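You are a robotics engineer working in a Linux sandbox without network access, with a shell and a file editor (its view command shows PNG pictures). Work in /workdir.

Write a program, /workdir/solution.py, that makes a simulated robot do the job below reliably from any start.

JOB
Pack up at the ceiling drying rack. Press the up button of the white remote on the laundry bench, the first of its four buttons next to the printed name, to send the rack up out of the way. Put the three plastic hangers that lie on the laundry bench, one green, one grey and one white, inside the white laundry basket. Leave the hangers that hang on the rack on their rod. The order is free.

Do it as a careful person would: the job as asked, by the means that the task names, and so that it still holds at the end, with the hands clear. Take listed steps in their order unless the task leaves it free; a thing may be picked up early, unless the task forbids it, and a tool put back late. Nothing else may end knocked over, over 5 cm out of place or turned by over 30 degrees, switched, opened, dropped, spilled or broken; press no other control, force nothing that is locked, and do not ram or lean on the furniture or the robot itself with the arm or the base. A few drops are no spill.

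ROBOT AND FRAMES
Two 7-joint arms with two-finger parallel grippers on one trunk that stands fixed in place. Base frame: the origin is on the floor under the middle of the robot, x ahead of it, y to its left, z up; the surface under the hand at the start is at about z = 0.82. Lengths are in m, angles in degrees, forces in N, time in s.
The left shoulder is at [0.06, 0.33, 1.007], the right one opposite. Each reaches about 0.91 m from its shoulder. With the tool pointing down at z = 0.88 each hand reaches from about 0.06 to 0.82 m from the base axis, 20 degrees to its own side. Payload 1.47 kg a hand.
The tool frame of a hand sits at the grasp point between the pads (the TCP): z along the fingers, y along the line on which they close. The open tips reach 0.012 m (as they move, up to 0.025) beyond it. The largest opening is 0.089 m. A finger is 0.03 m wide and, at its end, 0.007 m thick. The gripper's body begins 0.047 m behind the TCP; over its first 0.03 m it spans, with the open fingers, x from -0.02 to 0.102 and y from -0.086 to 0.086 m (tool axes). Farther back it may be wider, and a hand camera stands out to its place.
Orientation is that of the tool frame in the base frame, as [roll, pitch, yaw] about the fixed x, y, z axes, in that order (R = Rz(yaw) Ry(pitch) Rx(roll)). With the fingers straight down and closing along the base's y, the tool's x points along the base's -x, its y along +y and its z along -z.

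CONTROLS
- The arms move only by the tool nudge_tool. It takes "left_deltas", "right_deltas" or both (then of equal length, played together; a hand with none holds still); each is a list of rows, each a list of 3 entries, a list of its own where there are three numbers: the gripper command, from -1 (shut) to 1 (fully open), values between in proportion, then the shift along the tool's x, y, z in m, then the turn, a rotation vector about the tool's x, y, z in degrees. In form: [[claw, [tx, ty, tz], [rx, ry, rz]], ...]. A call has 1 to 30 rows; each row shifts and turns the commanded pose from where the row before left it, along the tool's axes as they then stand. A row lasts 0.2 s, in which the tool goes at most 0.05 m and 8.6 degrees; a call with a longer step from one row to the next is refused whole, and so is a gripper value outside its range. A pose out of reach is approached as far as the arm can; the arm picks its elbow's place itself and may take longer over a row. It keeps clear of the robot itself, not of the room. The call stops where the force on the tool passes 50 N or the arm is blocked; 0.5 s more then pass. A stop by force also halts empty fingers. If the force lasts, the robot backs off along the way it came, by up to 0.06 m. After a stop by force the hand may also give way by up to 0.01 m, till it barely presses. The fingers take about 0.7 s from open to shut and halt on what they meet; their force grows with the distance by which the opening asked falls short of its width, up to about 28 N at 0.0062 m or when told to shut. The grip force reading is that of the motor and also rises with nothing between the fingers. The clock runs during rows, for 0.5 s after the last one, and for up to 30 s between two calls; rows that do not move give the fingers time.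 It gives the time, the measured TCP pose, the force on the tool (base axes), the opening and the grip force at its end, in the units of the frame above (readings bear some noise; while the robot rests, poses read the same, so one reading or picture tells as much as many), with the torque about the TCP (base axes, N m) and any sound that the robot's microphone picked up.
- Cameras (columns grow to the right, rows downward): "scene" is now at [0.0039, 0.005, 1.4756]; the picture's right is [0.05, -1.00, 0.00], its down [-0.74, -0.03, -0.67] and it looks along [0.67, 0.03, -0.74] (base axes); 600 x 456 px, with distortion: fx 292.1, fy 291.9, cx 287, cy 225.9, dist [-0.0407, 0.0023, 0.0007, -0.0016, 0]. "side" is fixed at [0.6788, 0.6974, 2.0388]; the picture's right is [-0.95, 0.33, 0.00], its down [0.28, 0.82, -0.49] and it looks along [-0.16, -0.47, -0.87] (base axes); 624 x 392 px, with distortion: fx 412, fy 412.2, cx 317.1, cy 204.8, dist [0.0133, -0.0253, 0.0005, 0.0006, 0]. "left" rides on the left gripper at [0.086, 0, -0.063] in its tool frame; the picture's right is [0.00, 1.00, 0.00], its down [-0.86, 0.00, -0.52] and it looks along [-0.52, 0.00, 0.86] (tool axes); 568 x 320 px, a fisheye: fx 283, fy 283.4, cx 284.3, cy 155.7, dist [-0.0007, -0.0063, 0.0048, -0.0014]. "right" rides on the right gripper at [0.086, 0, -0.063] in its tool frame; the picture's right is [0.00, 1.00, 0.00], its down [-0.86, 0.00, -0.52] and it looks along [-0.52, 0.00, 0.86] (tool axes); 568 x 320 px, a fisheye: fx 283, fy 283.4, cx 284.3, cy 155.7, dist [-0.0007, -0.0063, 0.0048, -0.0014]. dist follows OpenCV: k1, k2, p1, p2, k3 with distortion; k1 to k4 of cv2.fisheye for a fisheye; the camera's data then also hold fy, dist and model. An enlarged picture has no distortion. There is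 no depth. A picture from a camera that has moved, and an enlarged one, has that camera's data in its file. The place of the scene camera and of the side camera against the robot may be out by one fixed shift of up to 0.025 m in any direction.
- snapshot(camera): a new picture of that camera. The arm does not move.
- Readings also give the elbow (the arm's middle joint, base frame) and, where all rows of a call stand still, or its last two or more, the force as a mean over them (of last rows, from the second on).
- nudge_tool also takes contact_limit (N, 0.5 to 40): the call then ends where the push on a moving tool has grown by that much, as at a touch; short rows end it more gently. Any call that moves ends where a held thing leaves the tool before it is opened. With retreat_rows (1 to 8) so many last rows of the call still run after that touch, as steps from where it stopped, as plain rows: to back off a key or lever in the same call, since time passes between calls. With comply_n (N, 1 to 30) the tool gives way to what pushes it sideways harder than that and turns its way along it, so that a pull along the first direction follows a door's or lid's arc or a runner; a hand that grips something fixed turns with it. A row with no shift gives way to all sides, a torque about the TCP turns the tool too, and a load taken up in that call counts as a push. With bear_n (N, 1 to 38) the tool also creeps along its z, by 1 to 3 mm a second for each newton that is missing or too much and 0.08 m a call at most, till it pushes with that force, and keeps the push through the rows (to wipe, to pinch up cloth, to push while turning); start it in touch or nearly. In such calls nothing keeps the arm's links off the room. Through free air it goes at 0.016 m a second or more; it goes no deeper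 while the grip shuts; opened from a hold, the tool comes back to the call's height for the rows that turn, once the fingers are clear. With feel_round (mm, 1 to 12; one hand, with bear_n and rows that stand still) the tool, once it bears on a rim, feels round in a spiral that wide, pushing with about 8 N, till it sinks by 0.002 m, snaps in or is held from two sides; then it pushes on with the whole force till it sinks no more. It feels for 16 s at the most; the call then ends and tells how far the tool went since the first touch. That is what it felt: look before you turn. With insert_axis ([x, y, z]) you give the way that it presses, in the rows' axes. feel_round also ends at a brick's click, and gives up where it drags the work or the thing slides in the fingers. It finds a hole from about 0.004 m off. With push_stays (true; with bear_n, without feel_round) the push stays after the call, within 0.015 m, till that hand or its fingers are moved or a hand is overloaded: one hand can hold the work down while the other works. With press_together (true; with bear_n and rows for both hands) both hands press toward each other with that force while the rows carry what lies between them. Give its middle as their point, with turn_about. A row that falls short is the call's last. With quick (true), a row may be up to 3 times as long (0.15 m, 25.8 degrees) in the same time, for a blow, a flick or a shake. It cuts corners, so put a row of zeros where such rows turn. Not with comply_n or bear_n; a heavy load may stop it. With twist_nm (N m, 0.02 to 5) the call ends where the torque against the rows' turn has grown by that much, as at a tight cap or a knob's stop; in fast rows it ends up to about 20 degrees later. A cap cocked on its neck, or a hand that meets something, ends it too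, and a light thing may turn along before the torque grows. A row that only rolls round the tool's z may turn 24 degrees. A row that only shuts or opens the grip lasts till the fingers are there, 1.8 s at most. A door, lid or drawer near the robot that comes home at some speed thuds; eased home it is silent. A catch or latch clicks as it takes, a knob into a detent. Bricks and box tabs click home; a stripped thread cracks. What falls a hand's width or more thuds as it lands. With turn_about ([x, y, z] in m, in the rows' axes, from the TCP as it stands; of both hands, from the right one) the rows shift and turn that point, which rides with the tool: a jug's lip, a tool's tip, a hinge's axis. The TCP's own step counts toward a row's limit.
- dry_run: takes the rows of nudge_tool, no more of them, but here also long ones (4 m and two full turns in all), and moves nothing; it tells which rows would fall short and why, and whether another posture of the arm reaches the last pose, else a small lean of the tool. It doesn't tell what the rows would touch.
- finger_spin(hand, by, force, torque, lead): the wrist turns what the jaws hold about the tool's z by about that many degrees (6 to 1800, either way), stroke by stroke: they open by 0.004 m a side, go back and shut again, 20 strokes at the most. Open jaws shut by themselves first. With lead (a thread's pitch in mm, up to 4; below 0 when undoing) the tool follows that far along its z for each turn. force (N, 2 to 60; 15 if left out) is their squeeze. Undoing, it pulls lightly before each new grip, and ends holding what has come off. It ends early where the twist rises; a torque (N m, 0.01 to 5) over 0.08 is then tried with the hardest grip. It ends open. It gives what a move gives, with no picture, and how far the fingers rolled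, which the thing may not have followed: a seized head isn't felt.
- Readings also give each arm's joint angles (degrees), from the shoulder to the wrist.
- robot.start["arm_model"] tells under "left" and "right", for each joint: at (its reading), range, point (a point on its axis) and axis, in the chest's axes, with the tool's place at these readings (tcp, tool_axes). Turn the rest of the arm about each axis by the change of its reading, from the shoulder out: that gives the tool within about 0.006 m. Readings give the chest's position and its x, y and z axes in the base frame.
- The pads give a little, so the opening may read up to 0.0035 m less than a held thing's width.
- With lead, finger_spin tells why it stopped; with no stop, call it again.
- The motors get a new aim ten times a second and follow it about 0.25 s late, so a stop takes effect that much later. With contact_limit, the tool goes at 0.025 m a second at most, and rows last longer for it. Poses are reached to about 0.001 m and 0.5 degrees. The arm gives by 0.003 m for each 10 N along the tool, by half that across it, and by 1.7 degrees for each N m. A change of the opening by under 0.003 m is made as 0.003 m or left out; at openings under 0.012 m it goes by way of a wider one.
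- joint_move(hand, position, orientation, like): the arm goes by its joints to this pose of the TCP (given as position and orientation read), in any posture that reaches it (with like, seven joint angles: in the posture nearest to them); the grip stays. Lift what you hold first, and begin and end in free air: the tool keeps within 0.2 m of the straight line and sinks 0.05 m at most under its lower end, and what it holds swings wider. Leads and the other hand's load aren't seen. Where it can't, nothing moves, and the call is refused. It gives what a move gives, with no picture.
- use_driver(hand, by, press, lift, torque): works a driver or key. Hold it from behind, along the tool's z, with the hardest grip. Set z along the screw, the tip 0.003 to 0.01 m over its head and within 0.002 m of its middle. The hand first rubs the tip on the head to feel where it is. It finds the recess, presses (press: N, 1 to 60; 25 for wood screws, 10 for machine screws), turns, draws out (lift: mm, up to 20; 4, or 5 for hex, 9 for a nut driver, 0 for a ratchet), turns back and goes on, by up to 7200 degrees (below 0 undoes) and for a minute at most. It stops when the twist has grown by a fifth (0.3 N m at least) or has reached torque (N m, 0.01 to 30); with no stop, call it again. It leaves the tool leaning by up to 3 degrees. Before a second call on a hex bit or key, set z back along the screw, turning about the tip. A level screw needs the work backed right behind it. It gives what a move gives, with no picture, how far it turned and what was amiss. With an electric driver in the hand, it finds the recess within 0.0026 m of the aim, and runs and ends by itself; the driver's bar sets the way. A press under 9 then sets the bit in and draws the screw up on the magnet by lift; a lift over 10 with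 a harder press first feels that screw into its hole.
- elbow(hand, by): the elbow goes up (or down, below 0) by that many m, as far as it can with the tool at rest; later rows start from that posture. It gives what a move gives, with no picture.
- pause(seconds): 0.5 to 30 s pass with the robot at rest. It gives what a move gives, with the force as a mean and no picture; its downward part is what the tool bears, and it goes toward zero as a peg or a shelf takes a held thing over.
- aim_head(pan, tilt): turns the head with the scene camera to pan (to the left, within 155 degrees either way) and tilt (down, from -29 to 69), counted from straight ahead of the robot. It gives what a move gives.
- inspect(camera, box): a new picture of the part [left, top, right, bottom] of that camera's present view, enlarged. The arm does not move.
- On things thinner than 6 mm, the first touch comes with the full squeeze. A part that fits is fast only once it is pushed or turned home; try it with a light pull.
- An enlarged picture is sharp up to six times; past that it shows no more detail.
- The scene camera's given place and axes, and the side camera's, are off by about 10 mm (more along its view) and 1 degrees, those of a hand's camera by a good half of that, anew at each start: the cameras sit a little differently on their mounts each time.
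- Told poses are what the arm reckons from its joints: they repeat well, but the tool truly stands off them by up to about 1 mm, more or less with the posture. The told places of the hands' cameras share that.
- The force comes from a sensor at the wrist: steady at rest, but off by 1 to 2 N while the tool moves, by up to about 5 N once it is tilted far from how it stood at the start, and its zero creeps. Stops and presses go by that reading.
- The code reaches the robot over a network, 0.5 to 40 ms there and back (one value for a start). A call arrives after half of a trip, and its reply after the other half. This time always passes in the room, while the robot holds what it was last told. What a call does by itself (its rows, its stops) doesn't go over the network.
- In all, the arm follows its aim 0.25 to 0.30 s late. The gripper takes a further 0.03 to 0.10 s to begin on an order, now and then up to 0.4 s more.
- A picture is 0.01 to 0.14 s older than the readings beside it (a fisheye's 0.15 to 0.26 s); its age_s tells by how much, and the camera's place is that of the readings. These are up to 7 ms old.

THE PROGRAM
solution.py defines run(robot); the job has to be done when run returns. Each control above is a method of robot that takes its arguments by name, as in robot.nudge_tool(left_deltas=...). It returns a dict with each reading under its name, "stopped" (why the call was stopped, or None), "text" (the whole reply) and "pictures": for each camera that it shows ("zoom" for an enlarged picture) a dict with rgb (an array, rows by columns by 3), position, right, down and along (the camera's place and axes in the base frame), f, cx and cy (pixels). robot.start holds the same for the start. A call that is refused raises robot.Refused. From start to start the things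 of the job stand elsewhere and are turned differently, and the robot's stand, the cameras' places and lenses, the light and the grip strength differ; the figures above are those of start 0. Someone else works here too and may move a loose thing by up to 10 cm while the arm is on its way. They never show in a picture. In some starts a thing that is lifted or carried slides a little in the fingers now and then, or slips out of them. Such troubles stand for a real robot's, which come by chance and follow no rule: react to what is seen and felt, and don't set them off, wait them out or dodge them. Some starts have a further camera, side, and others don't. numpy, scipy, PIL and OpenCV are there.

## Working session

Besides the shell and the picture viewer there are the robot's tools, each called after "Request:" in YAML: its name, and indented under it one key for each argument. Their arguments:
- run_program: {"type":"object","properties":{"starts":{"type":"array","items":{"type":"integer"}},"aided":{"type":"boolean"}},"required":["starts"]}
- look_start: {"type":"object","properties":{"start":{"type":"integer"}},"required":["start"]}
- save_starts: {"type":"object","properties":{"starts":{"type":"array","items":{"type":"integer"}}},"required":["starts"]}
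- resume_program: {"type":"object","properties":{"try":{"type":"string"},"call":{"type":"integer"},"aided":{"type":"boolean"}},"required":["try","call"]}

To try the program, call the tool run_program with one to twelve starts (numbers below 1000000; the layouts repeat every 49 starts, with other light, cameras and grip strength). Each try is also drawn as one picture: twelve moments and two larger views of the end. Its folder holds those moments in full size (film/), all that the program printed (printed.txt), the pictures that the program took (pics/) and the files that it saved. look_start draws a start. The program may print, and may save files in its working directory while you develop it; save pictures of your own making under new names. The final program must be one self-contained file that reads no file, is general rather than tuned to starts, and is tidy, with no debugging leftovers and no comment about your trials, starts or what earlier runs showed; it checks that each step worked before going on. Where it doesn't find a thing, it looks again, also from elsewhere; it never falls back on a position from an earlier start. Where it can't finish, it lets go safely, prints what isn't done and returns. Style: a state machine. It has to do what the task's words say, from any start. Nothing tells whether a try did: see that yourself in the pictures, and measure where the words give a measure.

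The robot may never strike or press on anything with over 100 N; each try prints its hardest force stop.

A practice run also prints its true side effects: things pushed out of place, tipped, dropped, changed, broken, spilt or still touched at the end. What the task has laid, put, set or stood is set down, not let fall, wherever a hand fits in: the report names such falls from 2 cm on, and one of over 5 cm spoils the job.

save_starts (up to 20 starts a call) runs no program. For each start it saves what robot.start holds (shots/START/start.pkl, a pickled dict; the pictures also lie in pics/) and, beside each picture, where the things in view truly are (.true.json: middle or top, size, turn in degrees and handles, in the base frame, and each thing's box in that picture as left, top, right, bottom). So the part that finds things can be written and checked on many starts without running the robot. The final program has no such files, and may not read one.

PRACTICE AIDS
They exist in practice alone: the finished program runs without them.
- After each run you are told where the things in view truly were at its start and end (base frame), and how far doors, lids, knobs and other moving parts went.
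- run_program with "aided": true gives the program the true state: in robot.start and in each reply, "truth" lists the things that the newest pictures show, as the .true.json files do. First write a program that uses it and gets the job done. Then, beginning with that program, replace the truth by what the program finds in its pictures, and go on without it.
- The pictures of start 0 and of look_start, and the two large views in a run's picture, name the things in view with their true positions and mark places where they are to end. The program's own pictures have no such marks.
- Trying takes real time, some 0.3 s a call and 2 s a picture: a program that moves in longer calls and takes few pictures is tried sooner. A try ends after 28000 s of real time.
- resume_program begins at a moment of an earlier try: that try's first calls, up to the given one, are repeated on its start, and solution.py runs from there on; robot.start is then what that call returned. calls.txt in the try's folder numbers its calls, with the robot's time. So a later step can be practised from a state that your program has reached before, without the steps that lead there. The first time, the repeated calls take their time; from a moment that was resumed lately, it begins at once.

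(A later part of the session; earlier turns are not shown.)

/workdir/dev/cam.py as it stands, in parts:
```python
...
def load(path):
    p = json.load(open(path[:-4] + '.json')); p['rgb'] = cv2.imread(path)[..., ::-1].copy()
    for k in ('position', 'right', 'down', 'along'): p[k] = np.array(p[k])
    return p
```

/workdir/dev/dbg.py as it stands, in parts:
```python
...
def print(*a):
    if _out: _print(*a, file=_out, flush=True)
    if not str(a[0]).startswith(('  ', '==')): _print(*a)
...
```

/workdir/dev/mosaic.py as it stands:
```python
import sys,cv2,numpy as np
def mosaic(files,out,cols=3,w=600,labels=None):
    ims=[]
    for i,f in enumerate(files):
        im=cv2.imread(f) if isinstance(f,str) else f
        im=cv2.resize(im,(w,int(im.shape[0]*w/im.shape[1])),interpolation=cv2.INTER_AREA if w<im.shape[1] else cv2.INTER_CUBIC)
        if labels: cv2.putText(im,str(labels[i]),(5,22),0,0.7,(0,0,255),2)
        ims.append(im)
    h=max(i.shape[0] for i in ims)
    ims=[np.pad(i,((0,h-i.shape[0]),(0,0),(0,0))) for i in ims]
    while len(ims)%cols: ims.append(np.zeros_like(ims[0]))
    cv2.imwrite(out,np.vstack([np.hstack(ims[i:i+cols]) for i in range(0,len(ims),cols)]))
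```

Request:
run_program:
  starts: [488452,128442,23292,3609,218065,955306,272279,509818,420907,858302,577050,669853]

```text
start 488452: the program ran to its end; ended at 212 s after 118 calls; force stops 0; side effects: none; picture: runs/035_start488452/film.png
truly, at the start (base frame, m): plastic hanger middle [0.509, -0.426, 0.823], turned -92.0 degrees; laundry basket middle [0.558, -0.022, 0.958], turned 28.0 degrees; plastic hanger middle [0.766, -0.456, 0.823], turned -90.0 degrees; plastic hanger middle [0.447, 0.505, 0.823], turned -85.0 degrees
truly, at the end (base frame, m): rack up button middle [0.664, 0.401, 0.836], slid to -0.0 (shut 0.0, open 0.002); plastic hanger middle [0.561, -0.043, 0.833], turned -153.0 degrees; laundry basket middle [0.563, -0.023, 0.955], turned 29.0 degrees; plastic hanger middle [0.557, -0.016, 0.84], turned 29.0 degrees; plastic hanger middle [0.567, -0.007, 0.827], turned 28.0 degrees; rack light button middle [0.589, 0.395, 0.836], slid to -0.0 (shut 0.0, open 0.002); rack down button middle [0.614, 0.397, 0.836], slid to -0.0 (shut 0.0, open 0.002); rack stop button middle [0.639, 0.399, 0.836], slid to -0.0 (shut 0.0, open 0.002); drying rack remote middle [0.63, 0.39, 0.827], turned -85.0 degrees
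truly, parts that move: rack light button slides from 0 (shut) to 2 (open) mm: -0 at the start, -0 to -0 on the way, -0 at the end; rack down button slides from 0 (shut) to 2 (open) mm: -0 at the start, -0 to -0 on the way, -0 at the end; rack up button slides from 0 (shut) to 2 (open) mm: -0 at the start, -0 to 1.4 on the way, -0 at the end; rack stop button slides from 0 (shut) to 2 (open) mm: -0 at the start, -0 to -0 on the way, -0 at the end; fan swing button slides from 0 (shut) to 2 (open) mm: -0 at the start, -0 to -0 on the way, -0 at the end; fan speed button slides from 0 (shut) to 2 (open) mm: -0 at the start, -0 to -0 on the way, -0 at the end; fan remote power button slides from 0 (shut) to 2 (open) mm: -0 at the start, -0 to -0 on the way, -0 at the end; peg jaw turns from 0 (shut) to 16 (open) degrees: -0 at the start, -0 to -0 on the way, -0 at the end
The rack is up and the hangers lie in the basket.

start 128442: the program ran to its end; ended at 216 s after 119 calls; force stops 0; side effects: none; picture: runs/035_start128442/film.png
truly, at the start (base frame, m): plastic hanger middle [0.384, -0.416, 0.823], turned -95.0 degrees; laundry basket middle [0.513, 0.0, 0.955], turned -2.0 degrees; plastic hanger middle [0.614, -0.426, 0.823], turned -95.0 degrees; plastic hanger middle [0.486, 0.438, 0.823], turned -95.0 degrees
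truly, at the end (base frame, m): rack up button middle [0.682, 0.299, 0.836], slid to -0.0 (shut 0.0, open 0.002); plastic hanger middle [0.511, -0.026, 0.84], turned -177.0 degrees; laundry basket middle [0.513, 0.0, 0.955], turned -2.0 degrees; plastic hanger middle [0.526, -0.028, 0.834], turned -178.0 degrees; plastic hanger middle [0.513, 0.014, 0.827], turned -5.0 degrees; rack light button middle [0.607, 0.306, 0.836], slid to -0.0 (shut 0.0, open 0.002); peg jaw middle [0.618, -0.599, 0.825], turned to -0.0 degrees (shut 0.0, open 16.0); clothes peg middle [0.611, -0.604, 0.825], turned -20.0 degrees; rack down button middle [0.632, 0.303, 0.836], slid to -0.0 (shut 0.0, open 0.002); rack stop button middle [0.657, 0.301, 0.836], slid to -0.0 (shut 0.0, open 0.002); drying rack remote middle [0.647, 0.294, 0.827], turned -95.0 degrees; clothes peg middle [0.698, -0.564, 0.825], turned -75.0 degrees; peg jaw middle [0.706, -0.567, 0.825], turned to -0.0 degrees (shut 0.0, open 16.0)
truly, parts that move: peg jaw turns from 0 (shut) to 16 (open) degrees: -0 at the start, -0 to -0 on the way, -0 at the end; peg jaw turns from 0 (shut) to 16 (open) degrees: -0 at the start, -0 to -0 on the way, -0 at the end; rack up button slides from 0 (shut) to 2 (open) mm: -0 at the start, -0 to 1.5 on the way, -0 at the end; rack stop button slides from 0 (shut) to 2 (open) mm: -0 at the start, -0 to -0 on the way, -0 at the end; rack down button slides from 0 (shut) to 2 (open) mm: -0 at the start, -0 to -0 on the way, -0 at the end; rack light button slides from 0 (shut) to 2 (open) mm: -0 at the start, -0 to -0 on the way, -0 at the end; fan swing button slides from 0 (shut) to 2 (open) mm: -0 at the start, -0 to -0 on the way, -0 at the end; fan speed button slides from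 0 (shut) to 2 (open) mm: -0 at the start, -0 to -0 on the way, -0 at the end
The rack is up and the hangers lie in the basket.

start 23292: the program ran to its end; ended at 219 s after 119 calls; force stops 0; side effects: none; picture: runs/035_start23292/film.png
truly, at the start (base frame, m): plastic hanger middle [0.428, -0.438, 0.823], turned -96.0 degrees; laundry basket middle [0.527, 0.008, 0.955], turned -7.0 degrees; plastic hanger middle [0.658, -0.452, 0.823], turned -96.0 degrees; plastic hanger middle [0.545, 0.414, 0.823], turned -96.0 degrees
truly, at the end (base frame, m): rack up button middle [0.737, 0.272, 0.836], slid to -0.0 (shut 0.0, open 0.002); plastic hanger middle [0.528, -0.013, 0.834], turned 174.0 degrees; laundry basket middle [0.527, 0.008, 0.955], turned -7.0 degrees; plastic hanger middle [0.527, -0.014, 0.84], turned 177.0 degrees; plastic hanger middle [0.537, 0.016, 0.827], turned -8.0 degrees; peg jaw middle [0.658, -0.625, 0.825], turned to -0.0 degrees (shut 0.0, open 16.0); clothes peg middle [0.652, -0.63, 0.825], turned -21.0 degrees; rack light button middle [0.662, 0.28, 0.836], slid to -0.0 (shut 0.0, open 0.002)
truly, parts that move: peg jaw turns from 0 (shut) to 16 (open) degrees: -0 at the start, -0 to -0 on the way, -0 at the end; rack up button slides from 0 (shut) to 2 (open) mm: -0 at the start, -0 to 1.5 on the way, -0 at the end; rack stop button slides from 0 (shut) to 2 (open) mm: -0 at the start, -0 to -0 on the way, -0 at the end; rack down button slides from 0 (shut) to 2 (open) mm: -0 at the start, -0 to -0 on the way, -0 at the end; rack light button slides from 0 (shut) to 2 (open) mm: -0 at the start, -0 to -0 on the way, -0 at the end; fan swing button slides from 0 (shut) to 2 (open)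 mm: -0 at the start, -0 to -0 on the way, -0 at the end; fan speed button slides from 0 (shut) to 2 (open) mm: -0 at the start, -0 to -0 on the way, -0 at the end; fan remote power button slides from 0 (shut) to 2 (open) mm: -0 at the start, -0 to -0 on the way, -0 at the end
The rack is up and the hangers lie in the basket.

start 3609: the simulator could not run this start; take another

start 218065: the program ran to its end; ended at 210 s after 118 calls; force stops 0; side effects: none; picture: runs/035_start218065/film.png
truly, at the start (base frame, m): plastic hanger middle [0.448, -0.43, 0.823], turned -95.0 degrees; laundry basket middle [0.524, 0.004, 0.955], turned -2.0 degrees; plastic hanger middle [0.678, -0.44, 0.823], turned -95.0 degrees; plastic hanger middle [0.552, 0.424, 0.823], turned -95.0 degrees
truly, at the end (base frame, m): rack up button middle [0.747, 0.285, 0.836], slid to -0.0 (shut 0.0, open 0.002); plastic hanger middle [0.522, -0.009, 0.834], turned 178.0 degrees; laundry basket middle [0.524, 0.004, 0.955], turned -2.0 degrees; plastic hanger middle [0.529, -0.012, 0.84], turned 177.0 degrees; plastic hanger middle [0.524, 0.019, 0.827], turned -3.0 degrees; rack light button middle [0.672, 0.292, 0.836], slid to -0.0 (shut 0.0, open 0.002); peg jaw middle [0.682, -0.613, 0.825], turned to -0.0 degrees (shut 0.0, open 16.0); clothes peg middle [0.675, -0.618, 0.825], turned -20.0 degrees
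truly, parts that move: peg jaw turns from 0 (shut) to 16 (open) degrees: -0 at the start, -0 to -0 on the way, -0 at the end; rack up button slides from 0 (shut) to 2 (open) mm: -0 at the start, -0 to 1.5 on the way, -0 at the end; rack stop button slides from 0 (shut) to 2 (open) mm: -0 at the start, -0 to -0 on the way, -0 at the end; rack down button slides from 0 (shut) to 2 (open) mm: -0 at the start, -0 to -0 on the way, -0 at the end; rack light button slides from 0 (shut) to 2 (open) mm: -0 at the start, -0 to -0 on the way, -0 at the end; fan swing button slides from 0 (shut) to 2 (open) mm: -0 at the start, -0 to -0 on the way, -0 at the end; fan speed button slides from 0 (shut) to 2 (open) mm: -0 at the start, -0 to -0 on the way, -0 at the end; fan remote power button slides from 0 (shut) to 2 (open) mm: -0 at the start, -0 to -0 on the way, -0 at the end
The rack is up and the hangers lie in the basket.

start 955306: the program ran to its end; ended at 208 s after 118 calls; force stops 0; side effects: none; picture: runs/035_start955306/film.png
truly, at the start (base frame, m): rack up button middle [0.698, 0.318, 0.836], slid to -0.0 (shut 0.0, open 0.002); plastic hanger middle [0.428, -0.409, 0.823], turned -93.0 degrees; laundry basket middle [0.555, 0.015, 0.955], turned 176.0 degrees; plastic hanger middle [0.658, -0.409, 0.823], turned -93.0 degrees; plastic hanger middle [0.497, 0.449, 0.823], turned -93.0 degrees
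truly, at the end (base frame, m): rack up button middle [0.697, 0.318, 0.836], slid to -0.0 (shut 0.0, open 0.002); plastic hanger middle [0.55, 0.004, 0.834], turned 176.0 degrees; laundry basket middle [0.555, 0.015, 0.955], turned 176.0 degrees; plastic hanger middle [0.55, 0.003, 0.84], turned 176.0 degrees; plastic hanger middle [0.544, 0.028, 0.827], turned -2.0 degrees; rack light button middle [0.622, 0.322, 0.836], slid to -0.0 (shut 0.0, open 0.002); rack down button middle [0.647, 0.321, 0.836], slid to -0.0 (shut 0.0, open 0.002); peg jaw middle [0.668, -0.582, 0.825], turned to -0.0 degrees (shut 0.0, open 16.0); clothes peg middle [0.661, -0.588, 0.825], turned -18.0 degrees; rack stop button middle [0.672, 0.319, 0.836], slid to -0.0 (shut 0.0, open 0.002); drying rack remote middle [0.663, 0.312, 0.827], turned -93.0 degrees
truly, parts that move: rack up button slides from 0 (shut) to 2 (open) mm: -0 at the start, -0 to 1.5 on the way, -0 at the end; rack light button slides from 0 (shut) to 2 (open) mm: -0 at the start, -0 to -0 on the way, -0 at the end; rack down button slides from 0 (shut) to 2 (open) mm: -0 at the start, -0 to -0 on the way, -0 at the end; rack stop button slides from 0 (shut) to 2 (open) mm: -0 at the start, -0 to -0 on the way, -0 at the end; peg jaw turns from 0 (shut) to 16 (open) degrees: -0 at the start, -0 to -0 on the way, -0 at the end; fan swing button slides from 0 (shut) to 2 (open) mm: -0 at the start, -0 to -0 on the way, -0 at the end; fan speed button slides from 0 (shut) to 2 (open) mm: -0 at the start, -0 to -0 on the way, -0 at the end; fan remote power button slides from 0 (shut) to 2 (open) mm: -0 at the start, -0 to -0 on the way, -0 at the end
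The rack is up and the hangers lie in the basket.

start 272279: the program ran to its end; ended at 206 s after 118 calls; force stops 0; side effects: none; picture: runs/035_start272279/film.png
truly, at the start (base frame, m): rack up button middle [0.726, 0.357, 0.836], slid to -0.0 (shut 0.0, open 0.002); plastic hanger middle [0.533, -0.393, 0.823], turned -87.0 degrees; laundry basket middle [0.571, 0.04, 0.955], turned 3.0 degrees; plastic hanger middle [0.762, -0.37, 0.823], turned -87.0 degrees; plastic hanger middle [0.513, 0.467, 0.823], turned -87.0 degrees
truly, at the end (base frame, m): rack up button middle [0.726, 0.357, 0.836], slid to -0.0 (shut 0.0, open 0.002); plastic hanger middle [0.568, 0.024, 0.833], turned -177.0 degrees; laundry basket middle [0.571, 0.04, 0.955], turned 3.0 degrees; plastic hanger middle [0.567, 0.049, 0.84], turned 4.0 degrees; plastic hanger middle [0.576, 0.056, 0.827], turned 4.0 degrees; rack light button middle [0.651, 0.353, 0.836], slid to -0.0 (shut 0.0, open 0.002); rack down button middle [0.676, 0.354, 0.836], slid to -0.0 (shut 0.0, open 0.002); rack stop button middle [0.701, 0.356, 0.836], slid to -0.0 (shut 0.0, open 0.002); drying rack remote middle [0.692, 0.347, 0.827], turned -87.0 degrees
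truly, parts that move: rack up button slides from 0 (shut) to 2 (open) mm: -0 at the start, -0 to 1.5 on the way, -0 at the end; rack light button slides from 0 (shut) to 2 (open) mm: -0 at the start, -0 to -0 on the way, -0 at the end; rack down button slides from 0 (shut) to 2 (open) mm: -0 at the start, -0 to -0 on the way, -0 at the end; rack stop button slides from 0 (shut) to 2 (open) mm: -0 at the start, -0 to -0 on the way, -0 at the end; fan swing button slides from 0 (shut) to 2 (open) mm: -0 at the start, -0 to -0 on the way, -0 at the end; fan speed button slides from 0 (shut) to 2 (open) mm: -0 at the start, -0 to -0 on the way, -0 at the end; fan remote power button slides from 0 (shut) to 2 (open) mm: -0 at the start, -0 to -0 on the way, -0 at the end; peg jaw turns from 0 (shut) to 16 (open) degrees: -0 at the start, -0 to -0 on the way, -0 at the end
The rack is up and the hangers lie in the basket.

start 509818: the program ran to its end; ended at 215 s after 119 calls; force stops 0; side effects: none; picture: runs/035_start509818/film.png
truly, at the start (base frame, m): plastic hanger middle [0.49, -0.494, 0.823], turned -93.0 degrees; laundry basket middle [0.741, -0.074, 0.955], turned 177.0 degrees; plastic hanger middle [0.72, -0.496, 0.823], turned -93.0 degrees; plastic hanger middle [0.564, 0.363, 0.823], turned -93.0 degrees
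truly, at the end (base frame, m): rack up button middle [0.764, 0.231, 0.836], slid to -0.0 (shut 0.0, open 0.002); plastic hanger middle [0.737, -0.088, 0.833], turned 177.0 degrees; laundry basket middle [0.739, -0.073, 0.955], turned 177.0 degrees; plastic hanger middle [0.739, -0.096, 0.839], turned 176.0 degrees; plastic hanger middle [0.749, -0.094, 0.827], turned 177.0 degrees
truly, parts that move: rack up button slides from 0 (shut) to 2 (open) mm: -0 at the start, -0 to 1.5 on the way, -0 at the end; rack stop button slides from 0 (shut) to 2 (open) mm: -0 at the start, -0 to -0 on the way, -0 at the end; rack down button slides from 0 (shut) to 2 (open) mm: -0 at the start, -0 to -0 on the way, -0 at the end; rack light button slides from 0 (shut) to 2 (open) mm: -0 at the start, -0 to -0 on the way, -0 at the end; fan swing button slides from 0 (shut) to 2 (open) mm: -0 at the start, -0 to -0 on the way, -0 at the end; fan speed button slides from 0 (shut) to 2 (open) mm: -0 at the start, -0 to -0 on the way, -0 at the end; fan remote power button slides from 0 (shut) to 2 (open) mm: -0 at the start, -0 to -0 on the way, -0 at the end; peg jaw turns from 0 (shut) to 16 (open) degrees: -0 at the start, -0 to -0 on the way, -0 at the end
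The rack is up and the hangers lie in the basket.

start 420907: the program ran to its end; ended at 218 s after 119 calls; force stops 0; side effects: none; picture: runs/035_start420907/film.png
truly, at the start (base frame, m): plastic hanger middle [0.435, -0.495, 0.823], turned -96.0 degrees; laundry basket middle [0.56, -0.054, 0.955], turned -7.0 degrees; plastic hanger middle [0.665, -0.51, 0.823], turned -96.0 degrees; plastic hanger middle [0.558, 0.357, 0.823], turned -96.0 degrees
truly, at the end (base frame, m): rack up button middle [0.751, 0.213, 0.836], slid to -0.0 (shut 0.0, open 0.002); plastic hanger middle [0.568, -0.076, 0.834], turned 175.0 degrees; laundry basket middle [0.56, -0.054, 0.955], turned -7.0 degrees; plastic hanger middle [0.567, -0.074, 0.84], turned 175.0 degrees; plastic hanger middle [0.569, -0.048, 0.827], turned -10.0 degrees
truly, parts that move: rack up button slides from 0 (shut) to 2 (open) mm: -0 at the start, -0 to 1.5 on the way, -0 at the end; rack stop button slides from 0 (shut) to 2 (open) mm: -0 at the start, -0 to -0 on the way, -0 at the end; rack down button slides from 0 (shut) to 2 (open) mm: -0 at the start, -0 to -0 on the way, -0 at the end; rack light button slides from 0 (shut) to 2 (open) mm: -0 at the start, -0 to -0 on the way, -0 at the end; fan swing button slides from 0 (shut) to 2 (open) mm: -0 at the start, -0 to -0 on the way, -0 at the end; fan speed button slides from 0 (shut) to 2 (open) mm: -0 at the start, -0 to -0 on the way, -0 at the end; fan remote power button slides from 0 (shut) to 2 (open) mm: -0 at the start, -0 to -0 on the way, -0 at the end; peg jaw turns from 0 (shut) to 16 (open) degrees: -0 at the start, -0 to -0 on the way, -0 at the end
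The rack is up and the hangers lie in the basket.

start 858302: the program ran to its end; ended at 212 s after 119 calls; force stops 0; side effects: none; picture: runs/035_start858302/film.png
truly, at the start (base frame, m): plastic hanger middle [0.475, -0.424, 0.823], turned -89.0 degrees; laundry basket middle [0.632, 0.028, 0.955], turned 179.0 degrees; plastic hanger middle [0.705, -0.41, 0.823], turned -89.0 degrees; plastic hanger middle [0.49, 0.437, 0.823], turned -89.0 degrees
truly, at the end (base frame, m): rack up button middle [0.698, 0.318, 0.836], slid to -0.0 (shut 0.0, open 0.002); plastic hanger middle [0.632, 0.012, 0.84], turned 179.0 degrees; laundry basket middle [0.632, 0.028, 0.955], turned 179.0 degrees; plastic hanger middle [0.636, 0.01, 0.834], turned 178.0 degrees; plastic hanger middle [0.637, 0.037, 0.827], turned -2.0 degrees; rack light button middle [0.623, 0.317, 0.836], slid to -0.0 (shut 0.0, open 0.002); rack down button middle [0.648, 0.317, 0.836], slid to -0.0 (shut 0.0, open 0.002); rack stop button middle [0.673, 0.318, 0.836], slid to -0.0 (shut 0.0, open 0.002); drying rack remote middle [0.664, 0.309, 0.827], turned -89.0 degrees
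truly, parts that move: rack up button slides from 0 (shut) to 2 (open) mm: -0 at the start, -0 to 1.5 on the way, -0 at the end; rack stop button slides from 0 (shut) to 2 (open) mm: -0 at the start, -0 to -0 on the way, -0 at the end; rack down button slides from 0 (shut) to 2 (open) mm: -0 at the start, -0 to -0 on the way, -0 at the end; rack light button slides from 0 (shut) to 2 (open) mm: -0 at the start, -0 to -0 on the way, -0 at the end; fan swing button slides from 0 (shut) to 2 (open) mm: -0 at the start, -0 to -0 on the way, -0 at the end; fan speed button slides from 0 (shut) to 2 (open) mm: -0 at the start, -0 to -0 on the way, -0 at the end; fan remote power button slides from 0 (shut) to 2 (open) mm: -0 at the start, -0 to -0 on the way, -0 at the end; peg jaw turns from 0 (shut) to 16 (open) degrees: -0 at the start, -0 to -0 on the way, -0 at the end
The rack is up and the hangers lie in the basket.

start 577050: the program ran to its end; ended at 214 s after 119 calls; force stops 0; side effects: none; picture: runs/035_start577050/film.png
truly, at the start (base frame, m): rack up button middle [0.715, 0.38, 0.836], slid to -0.0 (shut 0.0, open 0.002); plastic hanger middle [0.518, -0.37, 0.823], turned -87.0 degrees; laundry basket middle [0.558, 0.063, 0.955], turned 3.0 degrees; plastic hanger middle [0.748, -0.348, 0.823], turned -87.0 degrees; plastic hanger middle [0.503, 0.49, 0.823], turned -87.0 degrees
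truly, at the end (base frame, m): rack up button middle [0.716, 0.38, 0.836], slid to -0.0 (shut 0.0, open 0.002); plastic hanger middle [0.557, 0.048, 0.834], turned -177.0 degrees; laundry basket middle [0.558, 0.063, 0.955], turned 3.0 degrees; plastic hanger middle [0.565, 0.047, 0.84], turned -177.0 degrees; plastic hanger middle [0.563, 0.077, 0.827], turned -2.0 degrees; rack light button middle [0.641, 0.376, 0.836], slid to -0.0 (shut 0.0, open 0.002); rack down button middle [0.666, 0.377, 0.836], slid to -0.0 (shut 0.0, open 0.002); rack stop button middle [0.691, 0.378, 0.836], slid to -0.0 (shut 0.0, open 0.002); drying rack remote middle [0.682, 0.37, 0.827], turned -87.0 degrees
truly, parts that move: rack up button slides from 0 (shut) to 2 (open) mm: -0 at the start, -0 to 1.5 on the way, -0 at the end; rack light button slides from 0 (shut) to 2 (open) mm: -0 at the start, -0 to -0 on the way, -0 at the end; rack down button slides from 0 (shut) to 2 (open) mm: -0 at the start, -0 to -0 on the way, -0 at the end; rack stop button slides from 0 (shut) to 2 (open) mm: -0 at the start, -0 to -0 on the way, -0 at the end; fan swing button slides from 0 (shut) to 2 (open) mm: -0 at the start, -0 to -0 on the way, -0 at the end; fan speed button slides from 0 (shut) to 2 (open) mm: -0 at the start, -0 to -0 on the way, -0 at the end; fan remote power button slides from 0 (shut) to 2 (open) mm: -0 at the start, -0 to -0 on the way, -0 at the end; peg jaw turns from 0 (shut) to 16 (open) degrees: -0 at the start, -0 to -0 on the way, -0 at the end
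The rack is up and the hangers lie in the basket.

start 669853: the program ran to its end; ended at 91 s after 43 calls; force stops 0; side effects: none; picture: runs/035_start669853/film.png
truly, at the start (base frame, m): rack up button middle [0.705, 0.208, 0.836], slid to -0.0 (shut 0.0, open 0.002); plastic hanger middle [0.401, -0.505, 0.823], turned -95.0 degrees; laundry basket middle [0.368, -0.01, 0.958], turned 156.0 degrees; plastic hanger middle [0.631, -0.516, 0.823], turned -95.0 degrees; plastic hanger middle [0.514, 0.355, 0.823], turned -94.0 degrees
truly, at the end (base frame, m): rack up button middle [0.703, 0.208, 0.836], slid to -0.0 (shut 0.0, open 0.002); plastic hanger middle [0.401, -0.505, 0.823], turned -95.0 degrees; laundry basket middle [0.368, -0.01, 0.958], turned 156.0 degrees; plastic hanger middle [0.631, -0.516, 0.823], turned -95.0 degrees; plastic hanger middle [0.514, 0.355, 0.823], turned -94.0 degrees; peg jaw middle [0.633, -0.69, 0.825], turned to -0.0 degrees (shut 0.0, open 16.0)
truly, parts that move: rack up button slides from 0 (shut) to 2 (open) mm: -0 at the start, -0 to 1.5 on the way, -0 at the end; rack light button slides from 0 (shut) to 2 (open) mm: -0 at the start, -0 to -0 on the way, -0 at the end; rack down button slides from 0 (shut) to 2 (open) mm: -0 at the start, -0 to -0 on the way, -0 at the end; peg jaw turns from 0 (shut) to 16 (open) degrees: -0 at the start, -0 to -0 on the way, -0 at the end; rack stop button slides from 0 (shut) to 2 (open) mm: -0 at the start, -0 to -0 on the way, -0 at the end; fan swing button slides from 0 (shut) to 2 (open) mm: -0 at the start, -0 to -0 on the way, -0 at the end; fan speed button slides from 0 (shut) to 2 (open) mm: -0 at the start, -0 to -0 on the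 way, -0 at the end; fan remote power button slides from 0 (shut) to 2 (open) mm: -0 at the start, -0 to -0 on the way, -0 at the end
Not done: no upright basket was found, so the hangers still lie on the bench.
```

```bash
cd /workdir/dev && python - <<'E'
import glob,json,re
from mosaic import mosaic
rack,end,lab=[],[],[]
for d in sorted(glob.glob('/workdir/runs/03[45]_*')):
    sc=sorted(glob.glob(d+'/pics/*_scene.json'))
    up=[f for f in sc if json.load(open(f))['along'][2]>0]
    dn=[f for f in sc if json.load(open(f))['along'][2]<0]
    rack.append(up[-1][:-4]+'png'); end.append(dn[-1][:-4]+'png'); lab.append(d.split('start')[1])
    calls=[l.split() for l in open(d+'/calls.txt') if re.match(r'\d+ ',l)]
    seq=''.join({'snapshot':'s','nudge_tool':'n','joint_move':'','aim_head':'a','pause':'p'}[c[3]] for c in calls)
    print(lab[-1],len(calls),'unwinds',sum(c[3]=='joint_move' for c in calls),'plain pinch-carry-setdown-release cycles',len(re.findall('ssnnnnsnnssn{1,2}ssnnnnnss',seq)))
mosaic(rack,'m4.png',cols=5,w=380,labels=lab); mosaic(end,'m5.png',cols=5,w=380,labels=lab)
E
cd .. && md5sum solution.py runs/035_start669853/solution.py runs/034_start743581/solution.py
```

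```text
151931 119 unwinds 1 plain pinch-carry-setdown-release cycles 3
259981 120 unwinds 1 plain pinch-carry-setdown-release cycles 3
398817 118 unwinds 0 plain pinch-carry-setdown-release cycles 3
632604 118 unwinds 0 plain pinch-carry-setdown-release cycles 3
680635 119 unwinds 1 plain pinch-carry-setdown-release cycles 3
730259 118 unwinds 0 plain pinch-carry-setdown-release cycles 3
743581 118 unwinds 0 plain pinch-carry-setdown-release cycles 3
798383 119 unwinds 1 plain pinch-carry-setdown-release cycles 3
128442 119 unwinds 1 plain pinch-carry-setdown-release cycles 3
218065 118 unwinds 0 plain pinch-carry-setdown-release cycles 3
23292 119 unwinds 1 plain pinch-carry-setdown-release cycles 3
272279 118 unwinds 0 plain pinch-carry-setdown-release cycles 3
420907 119 unwinds 1 plain pinch-carry-setdown-release cycles 3
488452 118 unwinds 0 plain pinch-carry-setdown-release cycles 3
509818 119 unwinds 1 plain pinch-carry-setdown-release cycles 3
577050 119 unwinds 1 plain pinch-carry-setdown-release cycles 3
669853 43 unwinds 0 plain pinch-carry-setdown-release cycles 0
858302 119 unwinds 1 plain pinch-carry-setdown-release cycles 3
955306 118 unwinds 0 plain pinch-carry-setdown-release cycles 3
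451d5108f9cc314b92ea549b6e7348f0  solution.py
451d5108f9cc314b92ea549b6e7348f0  runs/035_start669853/solution.py
451d5108f9cc314b92ea549b6e7348f0  runs/034_start743581/solution.py
```

View /workdir/dev/m4.png

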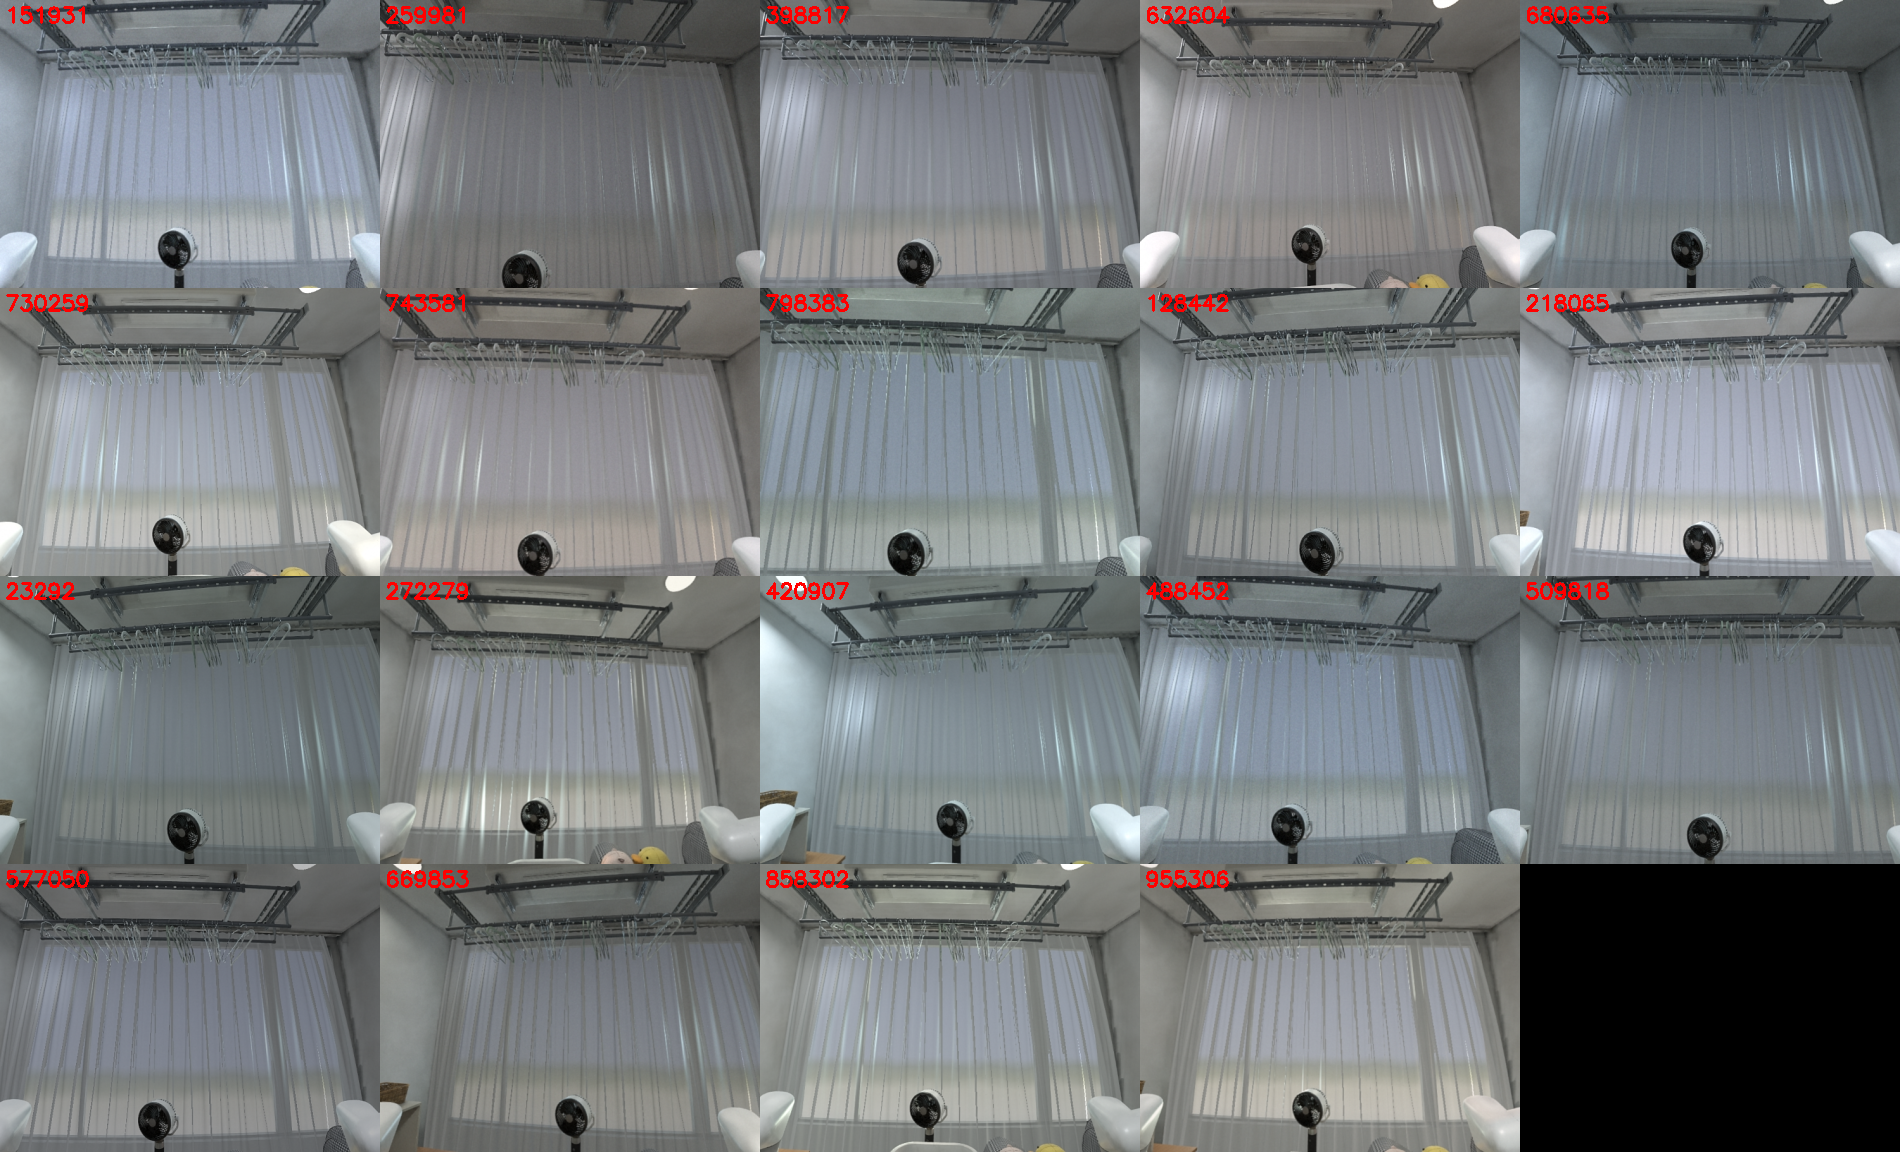

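View /workdir/dev/m5.png

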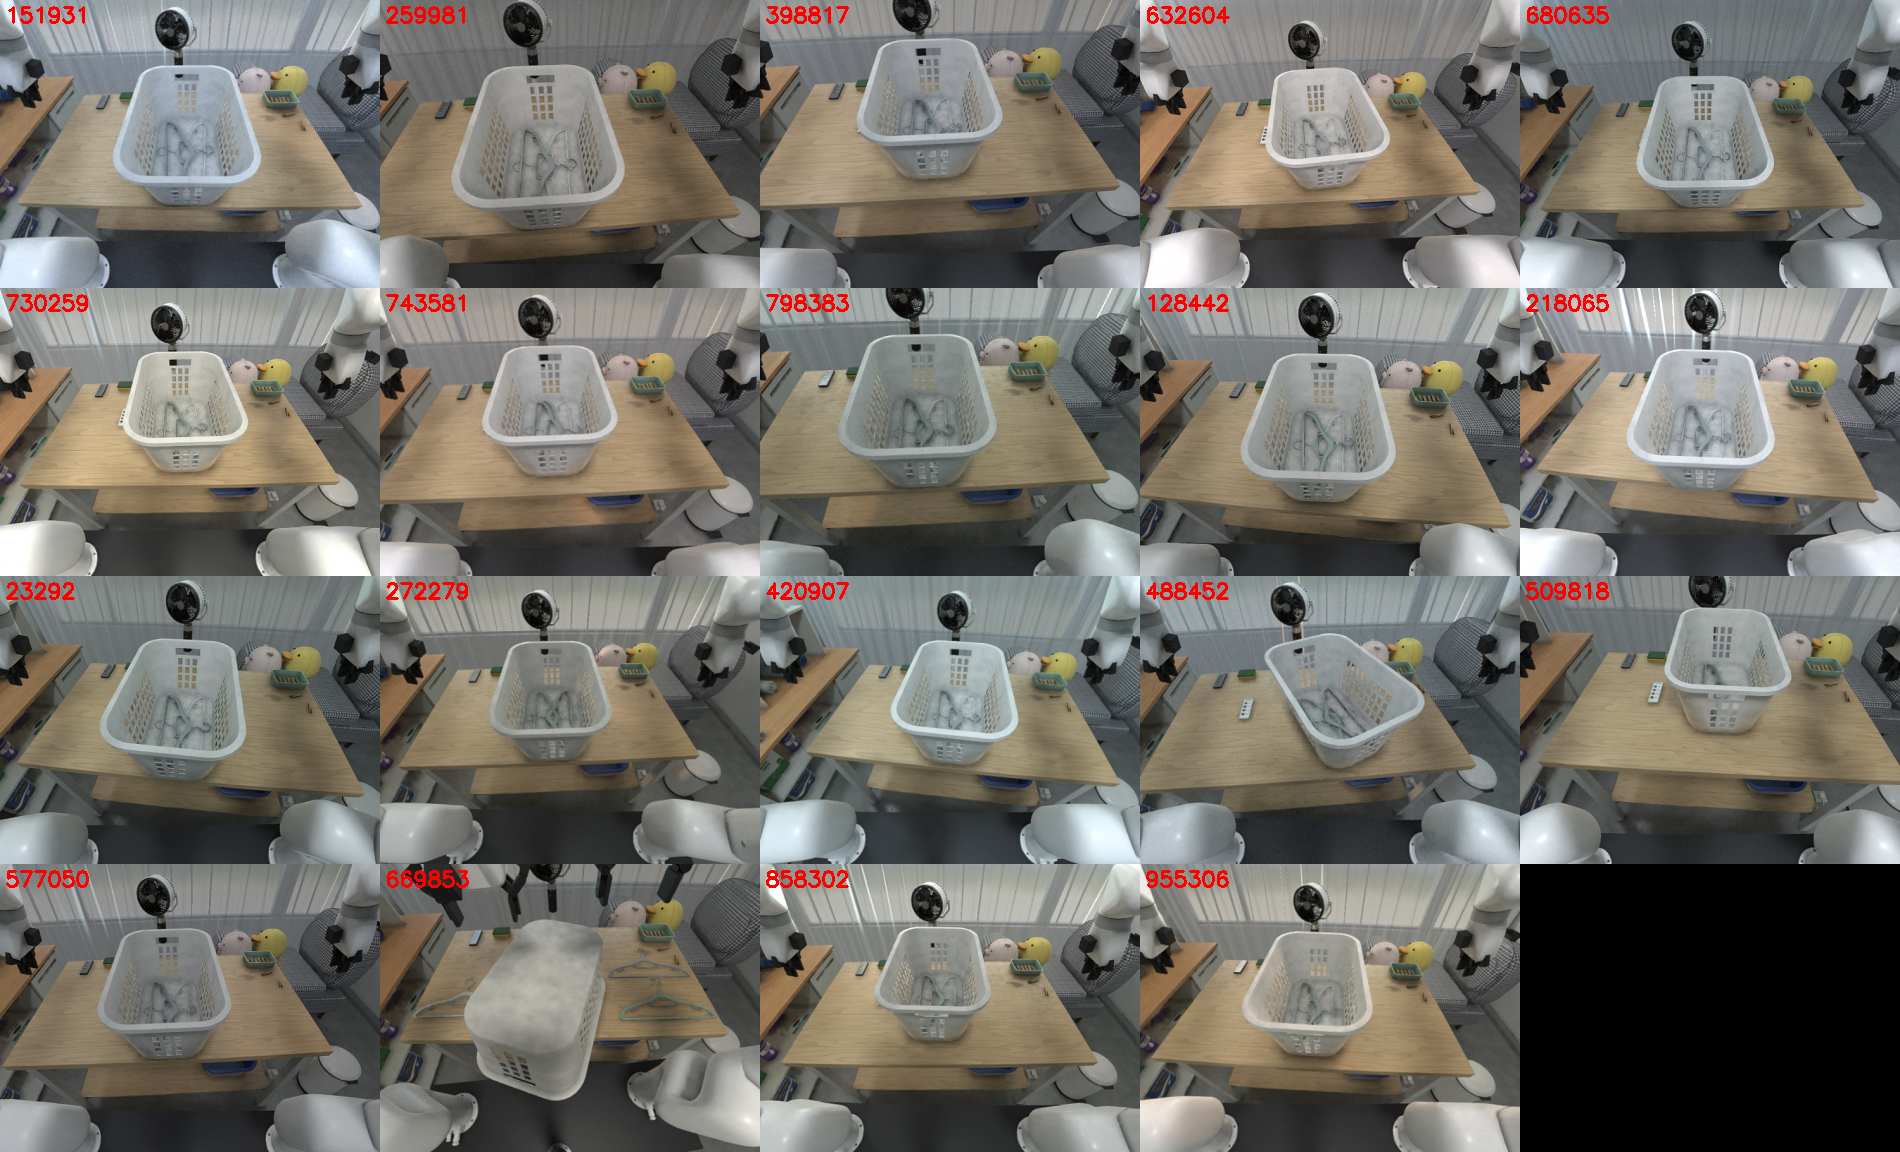

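```bash
cd /workdir && md5sum solution.py && wc -l solution.py && python -c "import ast;ast.parse(open('solution.py').read());print('parses')" && grep -nE "open\(|imwrite|pickle|truth|np\.load|imread" solution.py; sed -n 1,30p solution.py
```

```text
451d5108f9cc314b92ea549b6e7348f0  solution.py
1212 solution.py
parses
"""Pack up at the ceiling drying rack.

A state machine presses the remote's up button, watches the rack rise, and then lays the three
hangers from the bench on the floor of the laundry basket. Things are found by fitting their
outlines to the edges in the cameras' pictures; the arms' paths are bent round the basket.

Lengths are in metres and angles in radians. A pose is [x, y, z, yaw, lean_x, lean_y]: a turn
about the vertical, followed by a small turn about a level axis given as a rotation vector.
"""
import contextlib
import copy
import itertools
import math
from collections import Counter, namedtuple
from enum import Enum, auto

import cv2
import numpy as np
from scipy.optimize import minimize
from scipy.spatial.transform import Rotation

HANDS = ("left", "right")
SIDE = {"left": 1.0, "right": -1.0}
DEG = math.pi / 180

BENCH_Z = 0.82
BENCH_AREA = (0.20, 1.00, -0.80, 0.80)

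BASKET_AREA = (0.30, 0.90, -0.35, 0.35)
BASKET_HEIGHT = 0.27
```

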